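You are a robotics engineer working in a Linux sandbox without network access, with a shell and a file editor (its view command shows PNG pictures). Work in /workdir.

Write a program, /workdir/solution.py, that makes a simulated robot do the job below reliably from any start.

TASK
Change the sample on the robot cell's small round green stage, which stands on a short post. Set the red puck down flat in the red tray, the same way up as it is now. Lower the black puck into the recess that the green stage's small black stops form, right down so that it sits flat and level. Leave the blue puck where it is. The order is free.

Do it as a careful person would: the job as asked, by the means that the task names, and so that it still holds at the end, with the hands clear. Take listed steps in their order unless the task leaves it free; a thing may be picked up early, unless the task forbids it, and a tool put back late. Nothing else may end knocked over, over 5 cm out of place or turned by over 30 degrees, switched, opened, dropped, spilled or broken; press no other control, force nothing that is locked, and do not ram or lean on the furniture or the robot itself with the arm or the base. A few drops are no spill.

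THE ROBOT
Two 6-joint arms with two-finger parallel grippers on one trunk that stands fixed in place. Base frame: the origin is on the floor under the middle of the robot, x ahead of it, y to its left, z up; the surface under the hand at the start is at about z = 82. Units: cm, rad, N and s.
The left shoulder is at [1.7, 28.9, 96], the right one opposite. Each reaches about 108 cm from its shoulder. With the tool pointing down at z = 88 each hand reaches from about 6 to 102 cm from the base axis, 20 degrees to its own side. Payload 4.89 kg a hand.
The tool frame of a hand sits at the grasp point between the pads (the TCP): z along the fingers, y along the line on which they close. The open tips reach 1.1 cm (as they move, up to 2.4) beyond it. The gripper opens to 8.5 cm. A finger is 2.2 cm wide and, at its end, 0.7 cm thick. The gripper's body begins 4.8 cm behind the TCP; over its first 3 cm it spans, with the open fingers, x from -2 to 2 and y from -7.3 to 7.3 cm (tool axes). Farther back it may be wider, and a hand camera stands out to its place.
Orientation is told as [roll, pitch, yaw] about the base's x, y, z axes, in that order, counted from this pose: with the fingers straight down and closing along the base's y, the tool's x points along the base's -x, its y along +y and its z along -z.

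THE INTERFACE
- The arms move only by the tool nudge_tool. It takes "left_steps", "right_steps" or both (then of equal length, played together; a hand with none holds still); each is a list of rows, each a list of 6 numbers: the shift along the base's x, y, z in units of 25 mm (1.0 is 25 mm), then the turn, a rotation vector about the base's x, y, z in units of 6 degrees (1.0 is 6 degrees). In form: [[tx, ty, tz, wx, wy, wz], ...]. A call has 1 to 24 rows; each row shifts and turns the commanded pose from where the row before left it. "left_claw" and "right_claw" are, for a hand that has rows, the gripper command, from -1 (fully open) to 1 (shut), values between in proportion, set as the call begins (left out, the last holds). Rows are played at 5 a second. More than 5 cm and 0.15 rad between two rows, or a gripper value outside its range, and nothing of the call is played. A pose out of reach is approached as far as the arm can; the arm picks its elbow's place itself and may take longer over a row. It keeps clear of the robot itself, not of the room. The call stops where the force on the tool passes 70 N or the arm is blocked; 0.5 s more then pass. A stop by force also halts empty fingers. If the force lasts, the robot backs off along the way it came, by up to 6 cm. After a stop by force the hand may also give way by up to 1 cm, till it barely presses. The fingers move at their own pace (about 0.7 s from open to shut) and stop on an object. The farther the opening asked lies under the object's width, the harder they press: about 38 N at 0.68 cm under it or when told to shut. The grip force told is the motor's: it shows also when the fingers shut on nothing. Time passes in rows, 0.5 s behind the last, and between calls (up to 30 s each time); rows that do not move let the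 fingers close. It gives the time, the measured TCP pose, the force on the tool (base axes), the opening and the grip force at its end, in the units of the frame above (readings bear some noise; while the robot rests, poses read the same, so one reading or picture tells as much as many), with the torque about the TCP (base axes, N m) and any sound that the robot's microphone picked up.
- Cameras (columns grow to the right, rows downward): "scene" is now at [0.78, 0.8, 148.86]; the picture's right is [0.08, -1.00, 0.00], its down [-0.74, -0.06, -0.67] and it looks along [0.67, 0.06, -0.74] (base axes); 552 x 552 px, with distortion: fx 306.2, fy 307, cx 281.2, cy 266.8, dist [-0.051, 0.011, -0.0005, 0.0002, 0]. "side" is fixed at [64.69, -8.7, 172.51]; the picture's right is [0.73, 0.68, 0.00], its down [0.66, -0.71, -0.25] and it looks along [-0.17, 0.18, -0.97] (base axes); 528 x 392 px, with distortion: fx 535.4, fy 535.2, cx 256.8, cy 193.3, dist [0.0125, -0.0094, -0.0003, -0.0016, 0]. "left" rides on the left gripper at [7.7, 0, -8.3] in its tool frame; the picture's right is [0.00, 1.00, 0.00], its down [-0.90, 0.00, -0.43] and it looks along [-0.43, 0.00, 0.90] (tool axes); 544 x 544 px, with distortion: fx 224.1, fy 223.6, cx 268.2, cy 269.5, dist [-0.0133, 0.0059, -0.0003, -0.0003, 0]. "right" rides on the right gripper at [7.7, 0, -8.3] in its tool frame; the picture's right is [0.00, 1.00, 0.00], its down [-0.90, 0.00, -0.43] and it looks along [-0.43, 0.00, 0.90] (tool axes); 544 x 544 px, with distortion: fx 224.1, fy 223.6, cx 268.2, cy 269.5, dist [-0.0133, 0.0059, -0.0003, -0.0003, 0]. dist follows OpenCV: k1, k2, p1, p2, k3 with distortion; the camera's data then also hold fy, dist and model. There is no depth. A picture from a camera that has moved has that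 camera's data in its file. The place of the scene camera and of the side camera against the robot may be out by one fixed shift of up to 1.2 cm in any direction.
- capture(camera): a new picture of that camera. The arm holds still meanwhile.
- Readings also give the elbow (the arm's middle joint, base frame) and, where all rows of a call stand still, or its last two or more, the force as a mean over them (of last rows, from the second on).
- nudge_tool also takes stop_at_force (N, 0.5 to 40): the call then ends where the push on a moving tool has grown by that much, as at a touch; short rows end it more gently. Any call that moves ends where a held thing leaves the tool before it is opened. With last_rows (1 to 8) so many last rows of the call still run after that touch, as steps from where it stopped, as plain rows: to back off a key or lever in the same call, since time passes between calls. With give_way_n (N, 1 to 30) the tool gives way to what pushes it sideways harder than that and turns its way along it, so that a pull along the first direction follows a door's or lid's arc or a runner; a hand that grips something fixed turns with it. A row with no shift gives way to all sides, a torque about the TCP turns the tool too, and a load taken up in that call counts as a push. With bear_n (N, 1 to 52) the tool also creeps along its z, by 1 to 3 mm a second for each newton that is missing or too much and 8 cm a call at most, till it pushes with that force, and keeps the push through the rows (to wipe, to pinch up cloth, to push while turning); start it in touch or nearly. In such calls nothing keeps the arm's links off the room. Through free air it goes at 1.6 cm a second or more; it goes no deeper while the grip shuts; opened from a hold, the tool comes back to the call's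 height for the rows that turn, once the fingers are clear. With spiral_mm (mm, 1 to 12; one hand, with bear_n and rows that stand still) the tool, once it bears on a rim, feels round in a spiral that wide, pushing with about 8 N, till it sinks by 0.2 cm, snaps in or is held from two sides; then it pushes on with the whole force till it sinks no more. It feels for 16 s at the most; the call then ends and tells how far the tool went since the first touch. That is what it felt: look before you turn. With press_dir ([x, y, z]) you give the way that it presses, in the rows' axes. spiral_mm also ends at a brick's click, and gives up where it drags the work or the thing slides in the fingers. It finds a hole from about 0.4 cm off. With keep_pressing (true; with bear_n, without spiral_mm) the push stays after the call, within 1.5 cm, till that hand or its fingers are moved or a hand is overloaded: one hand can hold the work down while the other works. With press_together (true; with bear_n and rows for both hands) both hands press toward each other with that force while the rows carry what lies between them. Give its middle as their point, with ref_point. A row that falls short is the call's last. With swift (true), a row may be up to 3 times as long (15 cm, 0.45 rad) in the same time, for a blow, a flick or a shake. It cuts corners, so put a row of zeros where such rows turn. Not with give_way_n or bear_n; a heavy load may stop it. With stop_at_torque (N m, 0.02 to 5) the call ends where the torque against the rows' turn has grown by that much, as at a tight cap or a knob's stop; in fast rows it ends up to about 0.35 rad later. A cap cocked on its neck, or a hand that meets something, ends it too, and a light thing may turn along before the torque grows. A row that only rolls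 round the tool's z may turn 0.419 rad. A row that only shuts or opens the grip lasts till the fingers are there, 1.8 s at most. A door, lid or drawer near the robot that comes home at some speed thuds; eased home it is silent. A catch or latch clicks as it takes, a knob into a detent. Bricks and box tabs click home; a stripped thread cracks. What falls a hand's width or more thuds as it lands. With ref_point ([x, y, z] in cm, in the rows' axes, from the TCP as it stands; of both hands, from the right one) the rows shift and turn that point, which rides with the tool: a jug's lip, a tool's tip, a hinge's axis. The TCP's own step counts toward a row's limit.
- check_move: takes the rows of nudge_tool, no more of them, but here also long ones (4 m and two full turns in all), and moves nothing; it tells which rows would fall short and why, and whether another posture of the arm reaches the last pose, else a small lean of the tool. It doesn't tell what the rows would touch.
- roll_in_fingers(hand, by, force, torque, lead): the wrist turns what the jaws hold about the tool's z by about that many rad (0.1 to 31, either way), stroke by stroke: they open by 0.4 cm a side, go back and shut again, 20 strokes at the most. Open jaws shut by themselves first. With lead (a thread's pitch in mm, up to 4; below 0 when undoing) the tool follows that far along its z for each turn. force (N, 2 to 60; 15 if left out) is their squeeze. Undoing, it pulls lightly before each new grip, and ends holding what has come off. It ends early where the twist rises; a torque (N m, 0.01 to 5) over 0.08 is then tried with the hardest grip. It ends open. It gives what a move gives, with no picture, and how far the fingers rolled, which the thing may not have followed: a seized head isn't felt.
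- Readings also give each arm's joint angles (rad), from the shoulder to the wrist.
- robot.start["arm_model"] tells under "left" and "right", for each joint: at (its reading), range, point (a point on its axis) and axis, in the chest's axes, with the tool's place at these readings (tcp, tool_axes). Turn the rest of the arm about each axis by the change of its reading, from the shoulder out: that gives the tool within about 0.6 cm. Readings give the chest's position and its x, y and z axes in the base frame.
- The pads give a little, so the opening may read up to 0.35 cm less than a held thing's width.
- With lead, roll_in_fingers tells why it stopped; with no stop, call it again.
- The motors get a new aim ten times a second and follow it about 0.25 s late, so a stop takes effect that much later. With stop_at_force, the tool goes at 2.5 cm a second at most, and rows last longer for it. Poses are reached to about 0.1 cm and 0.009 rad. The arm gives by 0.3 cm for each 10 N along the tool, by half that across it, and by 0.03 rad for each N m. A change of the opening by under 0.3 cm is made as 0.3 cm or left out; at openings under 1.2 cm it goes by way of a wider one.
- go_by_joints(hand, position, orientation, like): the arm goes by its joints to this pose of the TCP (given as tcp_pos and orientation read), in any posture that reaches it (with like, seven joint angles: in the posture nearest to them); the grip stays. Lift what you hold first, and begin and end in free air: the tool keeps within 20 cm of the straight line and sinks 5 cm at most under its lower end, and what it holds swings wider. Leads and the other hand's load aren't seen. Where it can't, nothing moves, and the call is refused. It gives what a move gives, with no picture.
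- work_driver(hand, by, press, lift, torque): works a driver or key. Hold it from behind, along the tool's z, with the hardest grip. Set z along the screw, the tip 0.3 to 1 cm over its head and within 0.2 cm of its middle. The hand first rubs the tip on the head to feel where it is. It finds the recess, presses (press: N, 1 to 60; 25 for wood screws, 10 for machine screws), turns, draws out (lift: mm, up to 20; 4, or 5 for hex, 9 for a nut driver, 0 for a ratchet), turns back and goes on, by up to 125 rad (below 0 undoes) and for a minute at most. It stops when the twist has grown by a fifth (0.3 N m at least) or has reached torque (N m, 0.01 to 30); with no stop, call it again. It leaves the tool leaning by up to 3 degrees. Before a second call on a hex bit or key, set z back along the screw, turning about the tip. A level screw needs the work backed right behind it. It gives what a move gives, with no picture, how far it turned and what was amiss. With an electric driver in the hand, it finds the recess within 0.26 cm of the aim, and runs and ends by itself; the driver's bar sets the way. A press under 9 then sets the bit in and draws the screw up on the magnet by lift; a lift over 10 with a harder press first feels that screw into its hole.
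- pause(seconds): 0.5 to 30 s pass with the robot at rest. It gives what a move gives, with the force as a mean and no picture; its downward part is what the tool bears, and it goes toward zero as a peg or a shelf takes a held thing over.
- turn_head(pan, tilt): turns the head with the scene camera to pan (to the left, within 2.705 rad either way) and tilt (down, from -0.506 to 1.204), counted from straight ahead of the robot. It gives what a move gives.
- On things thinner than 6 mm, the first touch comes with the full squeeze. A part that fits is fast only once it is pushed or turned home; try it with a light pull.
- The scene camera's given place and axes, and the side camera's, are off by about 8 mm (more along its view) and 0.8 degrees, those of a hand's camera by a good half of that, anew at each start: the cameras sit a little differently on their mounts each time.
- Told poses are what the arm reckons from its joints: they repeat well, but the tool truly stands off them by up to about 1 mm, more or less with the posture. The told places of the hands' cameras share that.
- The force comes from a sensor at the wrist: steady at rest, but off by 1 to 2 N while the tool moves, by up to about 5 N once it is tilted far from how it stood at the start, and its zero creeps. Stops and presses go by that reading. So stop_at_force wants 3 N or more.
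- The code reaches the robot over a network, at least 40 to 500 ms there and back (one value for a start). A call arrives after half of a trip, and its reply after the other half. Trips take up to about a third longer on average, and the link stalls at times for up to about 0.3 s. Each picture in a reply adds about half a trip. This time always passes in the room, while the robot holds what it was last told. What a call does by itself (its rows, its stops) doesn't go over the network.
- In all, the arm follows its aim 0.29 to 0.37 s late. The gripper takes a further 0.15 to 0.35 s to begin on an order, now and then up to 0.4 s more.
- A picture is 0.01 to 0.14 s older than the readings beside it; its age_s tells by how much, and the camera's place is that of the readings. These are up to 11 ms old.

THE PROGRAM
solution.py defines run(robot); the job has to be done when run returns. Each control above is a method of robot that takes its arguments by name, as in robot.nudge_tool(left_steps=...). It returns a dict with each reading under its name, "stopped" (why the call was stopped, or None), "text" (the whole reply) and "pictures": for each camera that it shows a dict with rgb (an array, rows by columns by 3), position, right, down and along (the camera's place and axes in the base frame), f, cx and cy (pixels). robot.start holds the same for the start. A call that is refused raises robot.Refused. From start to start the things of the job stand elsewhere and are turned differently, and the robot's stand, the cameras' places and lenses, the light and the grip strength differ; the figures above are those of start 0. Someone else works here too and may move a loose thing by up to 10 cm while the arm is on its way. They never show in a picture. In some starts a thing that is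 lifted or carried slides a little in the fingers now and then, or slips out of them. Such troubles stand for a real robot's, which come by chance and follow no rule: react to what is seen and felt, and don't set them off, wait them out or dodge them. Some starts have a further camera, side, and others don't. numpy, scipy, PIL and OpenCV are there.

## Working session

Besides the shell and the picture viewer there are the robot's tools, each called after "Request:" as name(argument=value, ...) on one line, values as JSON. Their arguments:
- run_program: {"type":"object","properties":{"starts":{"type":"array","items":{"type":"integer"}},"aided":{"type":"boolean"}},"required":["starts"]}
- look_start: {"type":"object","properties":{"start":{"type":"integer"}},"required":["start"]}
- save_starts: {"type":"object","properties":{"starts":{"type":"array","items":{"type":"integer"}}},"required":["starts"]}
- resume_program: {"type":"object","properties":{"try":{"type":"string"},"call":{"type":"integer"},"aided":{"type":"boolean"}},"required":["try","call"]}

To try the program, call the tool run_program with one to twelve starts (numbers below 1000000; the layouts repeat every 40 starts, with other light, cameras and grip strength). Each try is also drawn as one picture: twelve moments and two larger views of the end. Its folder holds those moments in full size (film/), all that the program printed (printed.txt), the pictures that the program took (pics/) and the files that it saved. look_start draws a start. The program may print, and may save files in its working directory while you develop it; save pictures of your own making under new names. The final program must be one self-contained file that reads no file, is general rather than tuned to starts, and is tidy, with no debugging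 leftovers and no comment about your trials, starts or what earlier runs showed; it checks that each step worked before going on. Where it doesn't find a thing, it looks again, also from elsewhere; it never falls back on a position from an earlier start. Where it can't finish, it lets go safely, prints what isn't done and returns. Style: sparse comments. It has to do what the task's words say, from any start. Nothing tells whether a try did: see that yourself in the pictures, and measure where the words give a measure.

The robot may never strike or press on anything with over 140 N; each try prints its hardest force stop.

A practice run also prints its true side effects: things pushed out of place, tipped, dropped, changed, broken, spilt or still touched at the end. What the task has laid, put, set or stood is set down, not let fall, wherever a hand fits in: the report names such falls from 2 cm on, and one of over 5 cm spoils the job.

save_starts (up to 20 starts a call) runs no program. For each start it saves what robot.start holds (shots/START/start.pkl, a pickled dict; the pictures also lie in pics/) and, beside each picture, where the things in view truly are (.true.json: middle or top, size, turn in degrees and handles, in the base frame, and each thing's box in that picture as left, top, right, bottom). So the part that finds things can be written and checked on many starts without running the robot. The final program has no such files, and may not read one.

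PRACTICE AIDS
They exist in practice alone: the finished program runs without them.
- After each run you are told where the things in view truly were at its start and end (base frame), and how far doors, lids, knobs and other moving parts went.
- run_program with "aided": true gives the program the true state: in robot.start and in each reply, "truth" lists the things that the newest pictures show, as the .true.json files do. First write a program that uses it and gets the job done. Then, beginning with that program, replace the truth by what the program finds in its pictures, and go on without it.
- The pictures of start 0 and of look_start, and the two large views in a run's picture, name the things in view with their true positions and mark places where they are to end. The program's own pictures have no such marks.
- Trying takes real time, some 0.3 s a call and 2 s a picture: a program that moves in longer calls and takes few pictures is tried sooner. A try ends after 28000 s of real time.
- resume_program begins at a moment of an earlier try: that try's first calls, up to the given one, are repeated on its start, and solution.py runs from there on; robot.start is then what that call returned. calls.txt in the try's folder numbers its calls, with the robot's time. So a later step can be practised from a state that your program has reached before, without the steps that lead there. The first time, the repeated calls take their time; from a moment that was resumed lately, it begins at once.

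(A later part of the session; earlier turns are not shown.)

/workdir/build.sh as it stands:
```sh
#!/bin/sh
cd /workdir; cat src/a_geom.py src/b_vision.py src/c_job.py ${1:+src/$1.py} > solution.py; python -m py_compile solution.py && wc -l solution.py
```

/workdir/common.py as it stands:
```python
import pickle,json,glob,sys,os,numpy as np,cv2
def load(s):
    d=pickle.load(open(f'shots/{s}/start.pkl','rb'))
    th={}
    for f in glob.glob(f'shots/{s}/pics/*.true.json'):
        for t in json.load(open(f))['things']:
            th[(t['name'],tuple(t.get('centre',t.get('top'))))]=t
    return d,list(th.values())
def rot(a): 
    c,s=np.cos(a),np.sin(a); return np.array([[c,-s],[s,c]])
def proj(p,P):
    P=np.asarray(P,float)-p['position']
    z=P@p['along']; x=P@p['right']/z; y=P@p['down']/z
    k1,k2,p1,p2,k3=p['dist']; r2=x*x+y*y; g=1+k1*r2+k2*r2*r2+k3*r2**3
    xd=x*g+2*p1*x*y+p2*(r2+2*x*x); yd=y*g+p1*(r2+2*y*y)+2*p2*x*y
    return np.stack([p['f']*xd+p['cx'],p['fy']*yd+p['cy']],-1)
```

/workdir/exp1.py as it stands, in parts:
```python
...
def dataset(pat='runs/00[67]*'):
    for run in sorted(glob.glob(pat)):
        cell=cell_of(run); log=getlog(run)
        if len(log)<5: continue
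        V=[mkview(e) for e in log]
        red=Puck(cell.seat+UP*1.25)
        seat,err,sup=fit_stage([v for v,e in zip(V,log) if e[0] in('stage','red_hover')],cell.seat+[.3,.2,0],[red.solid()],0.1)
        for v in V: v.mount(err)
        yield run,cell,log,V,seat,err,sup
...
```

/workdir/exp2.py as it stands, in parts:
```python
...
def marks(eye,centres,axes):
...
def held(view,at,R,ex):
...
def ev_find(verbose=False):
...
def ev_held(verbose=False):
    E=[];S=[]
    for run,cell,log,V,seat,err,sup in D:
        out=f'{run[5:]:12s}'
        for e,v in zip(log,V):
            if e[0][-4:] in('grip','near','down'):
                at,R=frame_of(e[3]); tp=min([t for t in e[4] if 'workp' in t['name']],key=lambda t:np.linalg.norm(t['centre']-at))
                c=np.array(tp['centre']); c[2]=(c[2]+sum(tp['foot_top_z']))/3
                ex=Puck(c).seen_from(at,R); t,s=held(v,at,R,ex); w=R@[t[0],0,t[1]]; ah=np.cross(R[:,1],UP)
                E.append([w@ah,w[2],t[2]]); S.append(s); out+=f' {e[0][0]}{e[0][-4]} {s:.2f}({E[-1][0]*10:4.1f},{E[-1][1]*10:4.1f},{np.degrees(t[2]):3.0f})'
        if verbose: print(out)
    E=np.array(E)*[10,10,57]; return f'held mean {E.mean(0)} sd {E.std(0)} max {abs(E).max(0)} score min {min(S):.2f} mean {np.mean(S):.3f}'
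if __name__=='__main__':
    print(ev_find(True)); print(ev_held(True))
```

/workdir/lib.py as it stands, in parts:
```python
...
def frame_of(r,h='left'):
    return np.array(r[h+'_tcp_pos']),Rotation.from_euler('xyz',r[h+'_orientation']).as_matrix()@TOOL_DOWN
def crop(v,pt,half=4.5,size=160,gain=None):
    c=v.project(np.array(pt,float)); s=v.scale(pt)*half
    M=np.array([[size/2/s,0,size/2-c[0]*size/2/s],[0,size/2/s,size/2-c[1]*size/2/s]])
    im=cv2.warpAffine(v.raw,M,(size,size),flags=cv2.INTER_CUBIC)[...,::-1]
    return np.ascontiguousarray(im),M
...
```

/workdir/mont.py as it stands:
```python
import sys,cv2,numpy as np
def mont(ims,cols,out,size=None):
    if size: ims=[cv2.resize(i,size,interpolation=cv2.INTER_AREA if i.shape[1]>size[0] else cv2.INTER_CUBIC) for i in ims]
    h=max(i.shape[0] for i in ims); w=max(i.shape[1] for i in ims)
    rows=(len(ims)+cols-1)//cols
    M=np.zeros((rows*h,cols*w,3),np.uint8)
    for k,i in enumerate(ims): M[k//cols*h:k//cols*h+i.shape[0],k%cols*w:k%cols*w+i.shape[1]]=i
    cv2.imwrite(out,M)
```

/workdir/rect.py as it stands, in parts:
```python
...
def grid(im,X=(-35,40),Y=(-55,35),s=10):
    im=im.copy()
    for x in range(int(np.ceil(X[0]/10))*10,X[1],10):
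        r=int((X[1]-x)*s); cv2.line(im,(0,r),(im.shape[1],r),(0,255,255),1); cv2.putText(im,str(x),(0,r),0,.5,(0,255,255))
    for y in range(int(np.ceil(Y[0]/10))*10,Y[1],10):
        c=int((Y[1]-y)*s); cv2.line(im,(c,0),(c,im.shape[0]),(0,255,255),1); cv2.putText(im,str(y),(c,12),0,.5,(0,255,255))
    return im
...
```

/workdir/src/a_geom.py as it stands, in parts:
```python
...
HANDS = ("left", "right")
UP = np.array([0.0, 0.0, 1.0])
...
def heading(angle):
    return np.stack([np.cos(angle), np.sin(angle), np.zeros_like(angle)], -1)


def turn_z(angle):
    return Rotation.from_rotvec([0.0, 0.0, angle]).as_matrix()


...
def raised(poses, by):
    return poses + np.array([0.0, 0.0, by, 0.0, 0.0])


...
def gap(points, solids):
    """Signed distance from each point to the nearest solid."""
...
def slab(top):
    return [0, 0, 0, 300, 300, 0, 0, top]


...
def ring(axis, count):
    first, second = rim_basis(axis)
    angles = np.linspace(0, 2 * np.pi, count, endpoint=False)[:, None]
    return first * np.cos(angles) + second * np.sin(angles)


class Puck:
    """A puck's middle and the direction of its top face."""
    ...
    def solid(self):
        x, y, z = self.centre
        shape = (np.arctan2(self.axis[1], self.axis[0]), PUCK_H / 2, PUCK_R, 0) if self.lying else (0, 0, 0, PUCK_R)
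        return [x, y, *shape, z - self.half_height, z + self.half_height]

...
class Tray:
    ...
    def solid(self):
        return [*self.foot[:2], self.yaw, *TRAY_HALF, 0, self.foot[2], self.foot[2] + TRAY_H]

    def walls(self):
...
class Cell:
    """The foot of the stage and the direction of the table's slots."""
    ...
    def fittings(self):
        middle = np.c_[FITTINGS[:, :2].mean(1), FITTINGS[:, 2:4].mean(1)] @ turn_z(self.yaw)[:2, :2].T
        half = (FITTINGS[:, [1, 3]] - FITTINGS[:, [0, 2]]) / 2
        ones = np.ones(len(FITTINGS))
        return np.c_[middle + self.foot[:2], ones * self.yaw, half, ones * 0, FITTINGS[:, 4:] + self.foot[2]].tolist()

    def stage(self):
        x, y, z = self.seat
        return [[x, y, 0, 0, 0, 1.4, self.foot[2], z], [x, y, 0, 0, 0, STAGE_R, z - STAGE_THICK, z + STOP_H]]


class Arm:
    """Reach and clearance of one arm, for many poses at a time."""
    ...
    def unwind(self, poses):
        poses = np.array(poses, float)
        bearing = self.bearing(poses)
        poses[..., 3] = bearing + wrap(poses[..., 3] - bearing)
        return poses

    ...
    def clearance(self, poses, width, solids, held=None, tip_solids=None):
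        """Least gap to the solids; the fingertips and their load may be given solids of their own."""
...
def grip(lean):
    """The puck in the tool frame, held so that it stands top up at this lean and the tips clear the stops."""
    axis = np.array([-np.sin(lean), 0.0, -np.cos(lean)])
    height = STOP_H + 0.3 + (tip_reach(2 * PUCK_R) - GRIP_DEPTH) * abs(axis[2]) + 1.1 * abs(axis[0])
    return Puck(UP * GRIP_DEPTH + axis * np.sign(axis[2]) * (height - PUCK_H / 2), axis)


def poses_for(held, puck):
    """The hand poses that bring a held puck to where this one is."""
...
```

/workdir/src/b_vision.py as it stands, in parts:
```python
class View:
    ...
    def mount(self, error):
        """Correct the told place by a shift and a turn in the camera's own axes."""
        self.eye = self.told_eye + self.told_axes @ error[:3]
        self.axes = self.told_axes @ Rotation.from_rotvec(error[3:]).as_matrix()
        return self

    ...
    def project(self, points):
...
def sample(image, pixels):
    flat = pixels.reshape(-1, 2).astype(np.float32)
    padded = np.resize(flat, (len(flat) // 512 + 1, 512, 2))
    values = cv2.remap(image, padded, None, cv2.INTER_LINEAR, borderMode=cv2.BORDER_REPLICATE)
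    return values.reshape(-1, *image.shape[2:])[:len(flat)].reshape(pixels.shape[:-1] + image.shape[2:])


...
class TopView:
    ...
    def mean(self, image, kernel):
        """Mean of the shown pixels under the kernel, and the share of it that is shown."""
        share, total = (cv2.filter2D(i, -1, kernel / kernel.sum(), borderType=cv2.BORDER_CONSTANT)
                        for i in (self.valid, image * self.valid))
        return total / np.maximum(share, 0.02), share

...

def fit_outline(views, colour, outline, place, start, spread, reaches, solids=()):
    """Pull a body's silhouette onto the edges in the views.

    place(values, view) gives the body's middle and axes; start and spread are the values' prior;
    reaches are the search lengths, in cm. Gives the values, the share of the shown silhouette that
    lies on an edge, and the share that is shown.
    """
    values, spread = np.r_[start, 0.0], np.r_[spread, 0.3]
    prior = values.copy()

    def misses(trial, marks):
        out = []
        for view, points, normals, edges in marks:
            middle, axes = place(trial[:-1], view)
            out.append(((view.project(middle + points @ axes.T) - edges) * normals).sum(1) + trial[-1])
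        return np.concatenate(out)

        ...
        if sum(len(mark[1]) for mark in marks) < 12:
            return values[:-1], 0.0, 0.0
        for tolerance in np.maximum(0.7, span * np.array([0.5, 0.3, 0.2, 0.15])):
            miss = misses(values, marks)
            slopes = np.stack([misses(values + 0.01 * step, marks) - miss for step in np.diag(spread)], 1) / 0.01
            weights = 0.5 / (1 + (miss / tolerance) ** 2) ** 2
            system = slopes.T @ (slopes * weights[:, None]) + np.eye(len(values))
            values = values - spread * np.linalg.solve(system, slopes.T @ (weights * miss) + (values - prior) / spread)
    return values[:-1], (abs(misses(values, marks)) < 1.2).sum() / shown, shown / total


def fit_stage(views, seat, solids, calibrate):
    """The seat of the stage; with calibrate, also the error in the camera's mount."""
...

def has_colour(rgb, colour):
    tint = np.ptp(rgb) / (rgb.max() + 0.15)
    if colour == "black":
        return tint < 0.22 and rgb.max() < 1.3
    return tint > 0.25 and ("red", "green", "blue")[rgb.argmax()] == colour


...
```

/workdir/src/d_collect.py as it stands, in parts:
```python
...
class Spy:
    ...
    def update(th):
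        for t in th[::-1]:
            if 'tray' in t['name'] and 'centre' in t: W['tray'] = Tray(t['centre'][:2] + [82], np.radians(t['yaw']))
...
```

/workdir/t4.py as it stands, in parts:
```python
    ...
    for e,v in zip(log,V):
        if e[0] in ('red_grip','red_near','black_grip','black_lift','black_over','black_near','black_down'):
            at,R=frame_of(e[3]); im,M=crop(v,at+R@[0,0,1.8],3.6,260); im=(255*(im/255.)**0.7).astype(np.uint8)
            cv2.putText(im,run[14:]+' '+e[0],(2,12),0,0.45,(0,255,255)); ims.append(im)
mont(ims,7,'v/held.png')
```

```bash
cd /workdir && cat > exp3.py <<'E'
import lib
from exp2 import *
src=open('src/b_vision.py').read()
def recal(bias,lin,R,TH,tags=('stage',),zs=0.02):
    s=src[src.index('def fit_outline'):src.index('def has_colour')].replace('np.r_[spread, 0.3]',f'np.r_[spread, {bias}]').replace('    return values[:-1], (abs','    global LAST; LAST=(values[-1],np.median(abs(misses(values,marks))))\n    return values[:-1], (abs')
    exec(s,lib.__dict__); lib.STAGE_R=R; lib.STAGE_THICK=TH
    B=[];S=[];M=[]
    for run,cell,log,V,*_ in D:
        for v in V:
            v.images.pop('green',None)
            if lin: g=cv2.GaussianBlur(v.rgb,(0,0),0.8); v.images['green']=g[...,1]-(g[...,0]+g[...,2])/2
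        seat,err,sup=lib.fit_stage([v for v,e in zip(V,log) if e[0] in tags],cell.seat+[.3,.2,0],[Puck(cell.seat+UP*1.25).solid()],zs)
        for v in V: v.mount(err)
        B.append(lib.LAST); S.append(seat-cell.seat); M.append(err)
    B=np.array(B);S=np.array(S)*10
    return f'bias {B[:,0].mean():.2f}+-{B[:,0].std():.2f} res {B[:,1].mean():.3f} seat {S.mean(0)} sd {S.std(0)} mount mean {np.mean(M,0)[:3]} sd {np.std(M,0)*[1,1,1,57,57,57]}'
def ringfit():
    # radius of the ring on the held red puck, measured in its true plane
    out=[]
    for run,cell,log,V,*_ in D:
        rr=[]
        for e,v in zip(log,V):
            if e[0] in('red_grip',):
                c=cell.seat+UP*2.5; d=ring(UP,96); rs=np.arange(1.4,2.2,0.01); sh=cv2.GaussianBlur(v.rgb.mean(2),(0,0),0.8); lap=cv2.Laplacian(sh,cv2.CV_32F)
                T=grid(*[np.arange(-.3,.31,.015)]*2,[0]); pr=sample(lap,v.project(c+T[:,None,None]+rs[:45,None,None]*d)).mean(-1)
                i,j=np.unravel_index(pr.argmax(),pr.shape); out.append([rs[j],*(T[i]@frame_of(e[3])[1])[:2]])
    out=np.array(out); return f'ring r {out[:,0]} mean {out.mean(0)*10} sd {out.std(0)*10}'
if __name__=='__main__':
  for a in [(0.3,0,3.6,1),(0.3,1,3.6,1),(1.5,1,3.6,1),(1.5,1,3.6,1,('stage','survey','red_hover')),(1.5,1,3.6,0.6,('stage','survey','red_hover')),(1.5,1,3.57,1,('stage','survey','red_hover')),(1.5,1,3.6,1,('stage','survey','red_hover'),1.0)]:
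    print(a,recal(*a)); print('   ',ringfit())
E
python exp3.py
```

```text
(0.3, 0, 3.6, 1) bias 0.29+-0.10 res 0.272 seat [ 0.1  -0.05  0.03] sd [0.21 0.41 0.01] mount mean [-0.17  0.05  0.34] sd [0.22 0.27 0.39 0.17 0.11 0.1 ]
    ring r [1.56 1.58 1.57 1.56 1.58 1.58 1.58 1.59 1.54 1.54 1.56 1.55] mean [15.66  0.66 -0.12] sd [0.16 0.59 0.59]
(0.3, 1, 3.6, 1) bias 0.02+-0.12 res 0.165 seat [0.69 0.36 0.  ] sd [1.99 1.   0.02] mount mean [-0.13  0.05  0.14] sd [0.21 0.23 0.37 0.15 0.11 0.13]
    ring r [1.59 1.6  1.61 1.58 1.61 1.62 1.41 1.62 1.59 1.58 1.59 1.59] mean [15.83 -0.36  0.15] sd [0.54 1.38 0.66]
(1.5, 1, 3.6, 1) bias 0.11+-0.36 res 0.161 seat [0.08 0.11 0.  ] sd [0.17 0.41 0.01] mount mean [-0.16  0.12  0.13] sd [0.22 0.29 0.34 0.17 0.12 0.13]
    ring r [1.59 1.6  1.61 1.57 1.61 1.67 1.66 1.64 1.58 1.56 1.59 1.61] mean [16.08 -1.02 -0.09] sd [0.33 1.04 0.54]
(1.5, 1, 3.6, 1, ('stage', 'survey', 'red_hover')) bias -0.24+-0.06 res 0.224 seat [0.09 0.14 0.01] sd [0.17 0.41 0.02] mount mean [-0.18  0.07  0.25] sd [0.22 0.29 0.45 0.22 0.14 0.27]
    ring r [1.58 1.59 1.58 1.58 1.59 1.58 1.58 1.59 1.57 1.58 1.59 1.56] mean [15.81  0.02 -0.05] sd [0.09 0.4  0.45]
(1.5, 1, 3.6, 0.6, ('stage', 'survey', 'red_hover')) bias -0.01+-0.08 res 0.207 seat [ 0.1   0.1  -0.01] sd [0.17 0.42 0.02] mount mean [-0.18  0.08  0.17] sd [0.23 0.3  0.45 0.2  0.16 0.29]
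    ring r [1.59 1.61 1.59 1.59 1.61 1.6  1.6  1.62 1.59 1.59 1.61 1.58] mean [15.98 -0.55 -0.1 ] sd [0.11 0.54 0.46]
(1.5, 1, 3.57, 1, ('stage', 'survey', 'red_hover')) bias 0.10+-0.05 res 0.207 seat [0.09 0.13 0.01] sd [0.17 0.41 0.02] mount mean [-0.18  0.08  0.26] sd [0.23 0.29 0.45 0.22 0.13 0.28]
    ring r [1.58 1.59 1.58 1.58 1.58 1.58 1.58 1.59 1.57 1.58 1.58 1.56] mean [15.79  0.08 -0.08] sd [0.08 0.43 0.45]
(1.5, 1, 3.6, 1, ('stage', 'survey', 'red_hover'), 1.0) bias -0.28+-0.09 res 0.212 seat [0.08 0.14 0.53] sd [0.19 0.4  0.96] mount mean [-0.18  0.09  0.22] sd [0.22 0.3  0.45 0.19 0.15 0.28]
    ring r [1.58 1.57 1.6  1.58 1.62 1.58 1.59 1.61 1.58 1.58 1.6  1.57] mean [15.88 -0.29 -0.05] sd [0.15 0.58 0.44]
```

```bash
cd /workdir && cat > exp4.py <<'E'
from exp3 import *
print(recal(1.5,1,3.6,0.7,('stage','survey','red_hover')))
P['ring']=1.59
base=dict(P)
def tr(find=True,**kw):
    P.update(base); P.update(kw)
    for d in D:
        for v in d[3]:
            for k in [k for k in v.images if k[0]=='e' and k[2:]!=(P['C'],P['pw'],P['CV'])]: del v.images[k]
    print(kw,ev_held()); 
    if find: print('      ',ev_find())
tr()
for kw in [dict(DR=0.0,DH=0.0),dict(DR=0.02,DH=0.04),dict(DR=0.07,DH=0.02),dict(WR=1.5),dict(WR=3),dict(WR=1.5,CV=0.01)]: tr(False,**kw)
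for kw in [dict(C=0.006),dict(C=0.003),dict(pw=1),dict(ori=4),dict(ori=4,blur=1.25,C=0.006),dict(WI=0.4)]: tr(**kw)
E
time python exp4.py
```

```text
bias -0.07+-0.08 res 0.201 seat [ 0.1   0.11 -0.  ] sd [0.17 0.41 0.02] mount mean [-0.18  0.08  0.19] sd [0.23 0.3  0.45 0.2  0.16 0.29]
{} held mean [ 0.95 -0.32 -1.25] sd [2.55 2.19 3.52] max [15.75  8.88 16.72] score min 0.44 mean 0.649
       true min 0.00 p10 0.44 med 0.58 | false max 0.40 med 0.28 | err med 0.081 max 0.70
{'DR': 0.0, 'DH': 0.0} held mean [ 2.48 -1.91 -0.5 ] sd [2.89 2.35 5.21] max [17.   10.2  28.88] score min 0.43 mean 0.614
{'DR': 0.02, 'DH': 0.04} held mean [ 1.33 -0.66 -1.09] sd [2.46 2.1  3.55] max [15.75  9.27 16.72] score min 0.43 mean 0.635
{'DR': 0.07, 'DH': 0.02} held mean [ 0.41  0.3  -1.42] sd [2.78 2.12 3.52] max [15.75  9.72 16.34] score min 0.45 mean 0.670
{'WR': 1.5} held mean [ 0.81 -0.01 -0.97] sd [2.7  1.96 3.44] max [15.6   9.81 16.34] score min 0.52 mean 0.789
{'WR': 3} held mean [ 1.09 -0.24 -1.35] sd [3.47 2.69 4.34] max [15.32 11.21 16.34] score min 0.66 mean 1.067
{'WR': 1.5, 'CV': 0.01} held mean [ 0.81 -0.01 -0.92] sd [2.7  1.97 3.45] max [15.6   9.81 16.34] score min 0.53 mean 0.804
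{'C': 0.006} held mean [ 0.95 -0.33 -1.25] sd [2.57 2.19 3.52] max [15.75  9.08 16.72] score min 0.46 mean 0.669
       true min 0.00 p10 0.45 med 0.60 | false max 0.41 med 0.30 | err med 0.081 max 0.70
{'C': 0.003} held mean [ 0.97 -0.34 -1.25] sd [2.59 2.19 3.53] max [15.75  9.08 16.72] score min 0.46 mean 0.680
       true min 0.00 p10 0.46 med 0.61 | false max 0.42 med 0.31 | err med 0.081 max 0.70
{'pw': 1} held mean [ 1.06 -0.39 -0.88] sd [2.75 1.79 3.03] max [16.03  6.77 16.34] score min 0.41 mean 0.641
       true min 0.00 p10 0.42 med 0.55 | false max 0.39 med 0.28 | err med 0.081 max 0.70
{'ori': 4} held mean [ 0.99 -0.34 -1.24] sd [2.6  2.19 3.5 ] max [16.03  9.27 16.72] score min 0.39 mean 0.610
       true min 0.00 p10 0.40 med 0.53 | false max 0.33 med 0.24 | err med 0.086 max 0.70
{'ori': 4, 'blur': 1.25, 'C': 0.006} held mean [ 0.95 -0.38 -1.14] sd [2.24 1.95 3.49] max [15.75  7.5  16.34] score min 0.39 mean 0.617
       true min 0.00 p10 0.38 med 0.52 | false max 0.34 med 0.25 | err med 0.088 max 0.70
{'WI': 0.4} held mean [ 0.77 -0.06 -1.09] sd [2.6  1.94 3.4 ] max [15.75  9.45 16.72] score min 0.43 mean 0.643
       true min 0.00 p10 0.44 med 0.58 | false max 0.41 med 0.28 | err med 0.082 max 0.70
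real	2m10.746s
user	2m9.481s
sys	0m2.497s
```

```bash
cd /workdir && cat > exp5.py <<'E'
from exp3 import *
recal(1.5,1,3.6,0.7,('stage','survey','red_hover'))
P.update(ring=1.59,DR=0.07,DH=0.04,ori=4,C=0.006,WR=1.2)
print(ev_held(True))
ims=[]
for run,cell,log,V,seat,err,sup in D:
    for e,v in zip(log,V):
        if (run[-2:],e[0]) in (('t7','black_grip'),('t7','black_near'),('t3','black_down'),('t1','red_near'),('t1','black_near'),('t2','red_grip'),('t2','black_near'),('12','black_near')):
            at,R=frame_of(e[3]); tp=min([t for t in e[4] if 'workp' in t['name']],key=lambda t:np.linalg.norm(t['centre']-at))
            c=np.array(tp['centre']); c[2]=(c[2]+sum(tp['foot_top_z']))/3
            im,M=crop(v,at+R@[0,0,1.8],3.0,460); im=(255*(im/255.)**0.7).astype(np.uint8)
            pts,_,_,rg=marks(v.eye,c[None],UP[None])
            for p in v.project(np.r_[pts[0],rg[0]]): q=M@np.r_[p,1]; cv2.circle(im,(int(q[0]*8),int(q[1]*8)),10,(0,255,255),-1,cv2.LINE_AA,3)
            cv2.putText(im,run[14:]+' '+e[0]+f' {e[3]["left_orientation"][1]}',(2,12),0,0.45,(0,255,255)); ims.append(im)
mont(ims,4,'v/held.png')
E
python exp5.py
```

```text
006_start0   rg 0.86( 0.6, 0.2, -1) rn 0.86(-0.3, 0.7, -2) rd 0.82( 2.6,-1.3,  2) bg 0.52( 0.3, 0.3,  0) bn 0.73( 0.5, 0.6, -1) bd 0.65( 0.2, 1.0, -2)
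006_start2   rg 0.74(-0.8, 2.2, -2) rn 0.72(-1.6, 2.2,  2) rd 0.63(-1.3, 2.3, -1) bg 0.61(-1.3, 1.1, -0) bn 0.57(-1.1, 1.0, -0) bd 0.51( 1.4,-0.1, -0)
007_start1   rg 0.64(-0.7, 1.3,  0) rn 0.79(-1.3, 1.9, -1) rd 0.74(-1.6, 2.8, -1) bg 0.48(-2.6, 2.4, -1) bn 0.53( 1.8,-3.7, -3) bd 0.48(-0.2,-0.0,  0)
007_start12  rg 0.80(-0.8, 0.2, -0) rn 0.86(-0.6, 0.3,  0) rd 0.78(-0.9, 0.7, -0) bg 0.72(-2.0, 0.6, -0) bn 0.63(-1.5, 0.3, -1) bd 0.56( 0.4,-0.2, -0)
007_start13  rg 0.79(-0.1, 1.3, -0) rn 0.96( 0.2, 1.5, -0) rd 0.91(-0.1, 1.4, -0) bg 0.62(-2.0, 1.3, -0) bn 0.83(-0.6, 1.4, -0) bd 0.72(-0.5, 1.3, -0)
007_start14  rg 0.84( 0.3, 0.3,  0) rn 0.81( 0.1, 0.1,  1) rd 0.84(-1.4, 1.2, -0)
007_start3   rg 0.72(-0.6, 0.8, -1) rn 0.91(-0.6, 1.0, -1) rd 0.75(-0.9, 1.5, -1) bg 0.48(-0.7, 0.1, -0) bn 0.62(-2.2, 0.6, -0) bd 0.48( 9.5,-9.5,-16)
007_start5   rg 0.90( 0.4, 1.2, -0) rn 0.96(-0.2, 1.6, -1) rd 0.89( 0.6, 0.9, -0) bg 0.66(-0.4, 1.7, -1) bn 0.86(-0.1, 1.5, -1) bd 0.75( 0.5, 0.6, -0)
007_start6   rg 0.81(-0.2, 0.1, -0) rn 0.91(-0.9, 0.9, -0) rd 0.88(-1.2, 0.8,  0)
007_start7   rg 0.79( 0.8, 0.2, -1) rn 0.94(-0.1, 0.7, -1) rd 0.93( 0.0, 0.7, -0) bg 0.48( 8.1, 6.2,-17) bn 0.61( 3.7,-4.1,-11) bd 0.64(15.5,-6.7,-11)
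007_start8   rg 0.65(-0.9, 1.5, -2) rn 0.85(-1.1, 1.3, -1) rd 0.82(-0.5, 1.0, -1)
007_start9   rg 0.73( 0.1,-0.4, -0) rn 0.71(-0.2, 0.7, -1) rd 0.74( 0.4,-0.4,  0) bg 0.61( 0.8,-0.9, -0) bn 0.77( 0.3,-0.4, -1) bd 0.61(-0.7, 0.5, -1)
held mean [ 0.22  0.48 -1.31] sd [2.72 2.06 3.42] max [15.46  9.51 16.72] score min 0.48 mean 0.730
```

View /workdir/v/held.png

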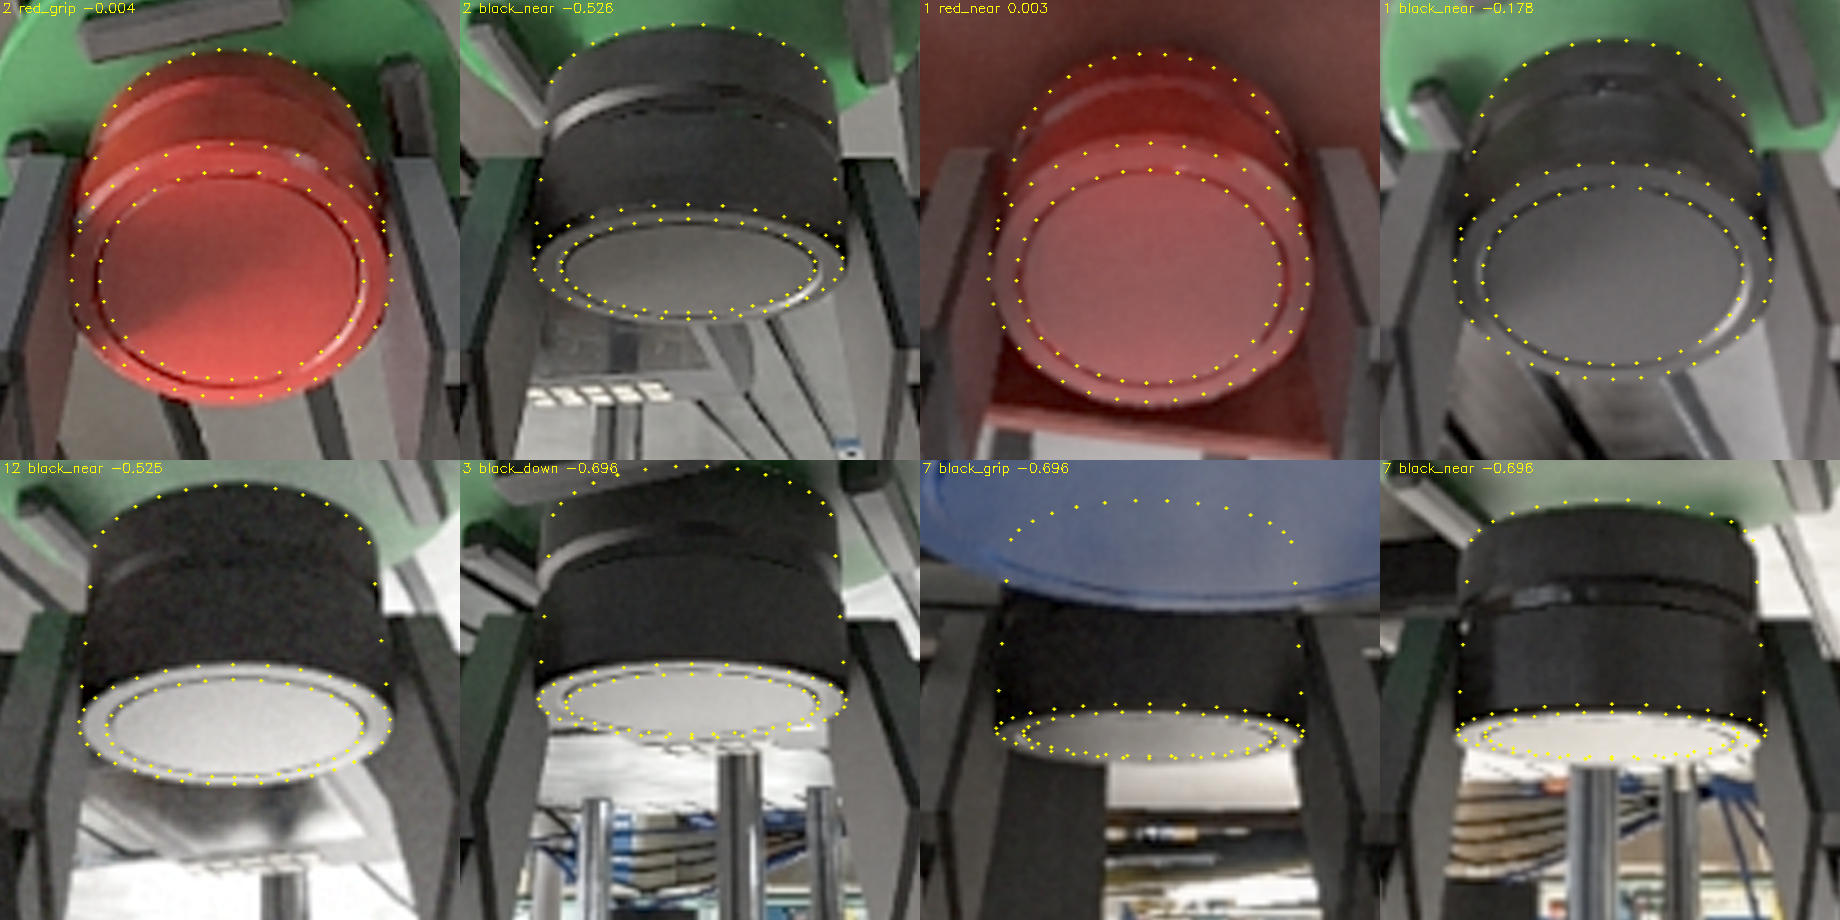

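```bash
cd /workdir && cat > tplan2.py <<'E'
from lib import *
from multiprocessing import Pool
def one(s):
    d,th=load(s); rng=np.random.default_rng(s)
    n=[t for t in th if 'nest' in t['name']][0]; cell=Cell(n['top'][:2]+[82],np.radians(n['yaw']))
    tr=[t for t in th if 'tray' in t['name']][0]; tray=Tray(tr.get('top',tr.get('centre'))[:2]+[82],np.radians(tr['yaw']))
    bl=cell.foot+turn_z(cell.yaw)@[9.7,-16.4,1.25]; blue=Puck(bl)
    black=[Puck(t['centre'][:2]+[83.25]) for t in th if 'workp' in t['name'] and t['centre'][2]<88 and np.linalg.norm(t['centre']-bl)>1][0]
    base=cell.fittings()+tray.walls()+[blue.solid()]; so=base+cell.stage()+[slab(82)]
    leans=np.radians(np.arange(-45,50,5)); arms=[Arm(h,d) for h in HANDS]
    def ev(arm,p,ts):
        out=[]
        for l in leans:
            P=arm.unwind(poses_for(grip(l),p)); out.append(np.min([arm.clearance(raised(P,z),5.4,so,tip_solids=ts) for z in (0,2.5,5)],0).max())
        return np.array(out)
    seat=[ev(a,Puck(cell.seat+UP*1.25),base) for a in arms]; res=[]
    while len(res)<10:
        c=black.centre+heading(rng.uniform(0,6.283))*rng.uniform(4,10)
        if gap(c-UP*1.0,base[:-5]+[tray.solid(),blue.solid()])<3.2: continue
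        g=[ev(a,Puck(c),base+cell.stage()) for a in arms]
        res.append((s,*((c-cell.foot)@turn_z(cell.yaw))[:2],np.minimum(g[0],seat[0]).max(),np.minimum(g[1],seat[1]).max(),g[0].max(),g[1].max()))
    return res
R=np.concatenate(Pool(2).map(one,range(40)))
print(len(R)); print(R[R[:,3]<0.7])
E
time OMP_NUM_THREADS=1 python tplan2.py
```

```text
400
[[  2.    17.95 -20.88   0.62  -6.02   0.62  -6.02]
 [  2.    19.83 -22.36   0.66  -6.93   0.66  -6.93]
 [  2.    19.17 -21.92   0.5   -6.69   0.5   -6.69]
 [  2.    18.98 -21.82   0.42  -6.59   0.42  -6.59]
 [  7.    18.64 -21.36  -0.14  -2.55  -0.14  -2.55]
 [  8.     7.79  -2.28   0.64  -4.42   0.64  -4.42]
 [ 12.    17.16 -13.68  -9.     0.58  -9.     0.58]
 [ 13.    23.24 -22.02  -0.32  -8.24  -0.32  -8.24]
 [ 17.    12.75 -11.73   0.63   2.95   0.63   2.95]
 [ 18.    15.62 -15.17   0.16   0.4    0.16   0.4 ]
 [ 19.     6.99 -21.02   0.52   1.07   0.52   1.07]
 [ 28.    18.94 -21.62  -0.01  -2.71  -0.01  -2.71]
 [ 28.    20.67 -21.87  -0.4   -3.47  -0.4   -3.47]
 [ 29.    15.35 -15.71  -0.03   0.25  -0.03   0.25]
 [ 29.    16.91 -13.55   0.27   0.79   0.27   0.79]
 [ 31.    25.17 -21.87  -9.    -7.54  -9.    -7.54]
 [ 31.    22.61 -21.73  -0.67  -7.6   -0.67  -7.6 ]
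 [ 39.    21.09 -22.19  -0.53  -2.11  -0.53  -2.11]
 [ 39.    19.19 -22.21  -0.01  -1.48  -0.01  -1.48]]
real	1m12.793s
user	2m24.108s
sys	0m0.097s
```

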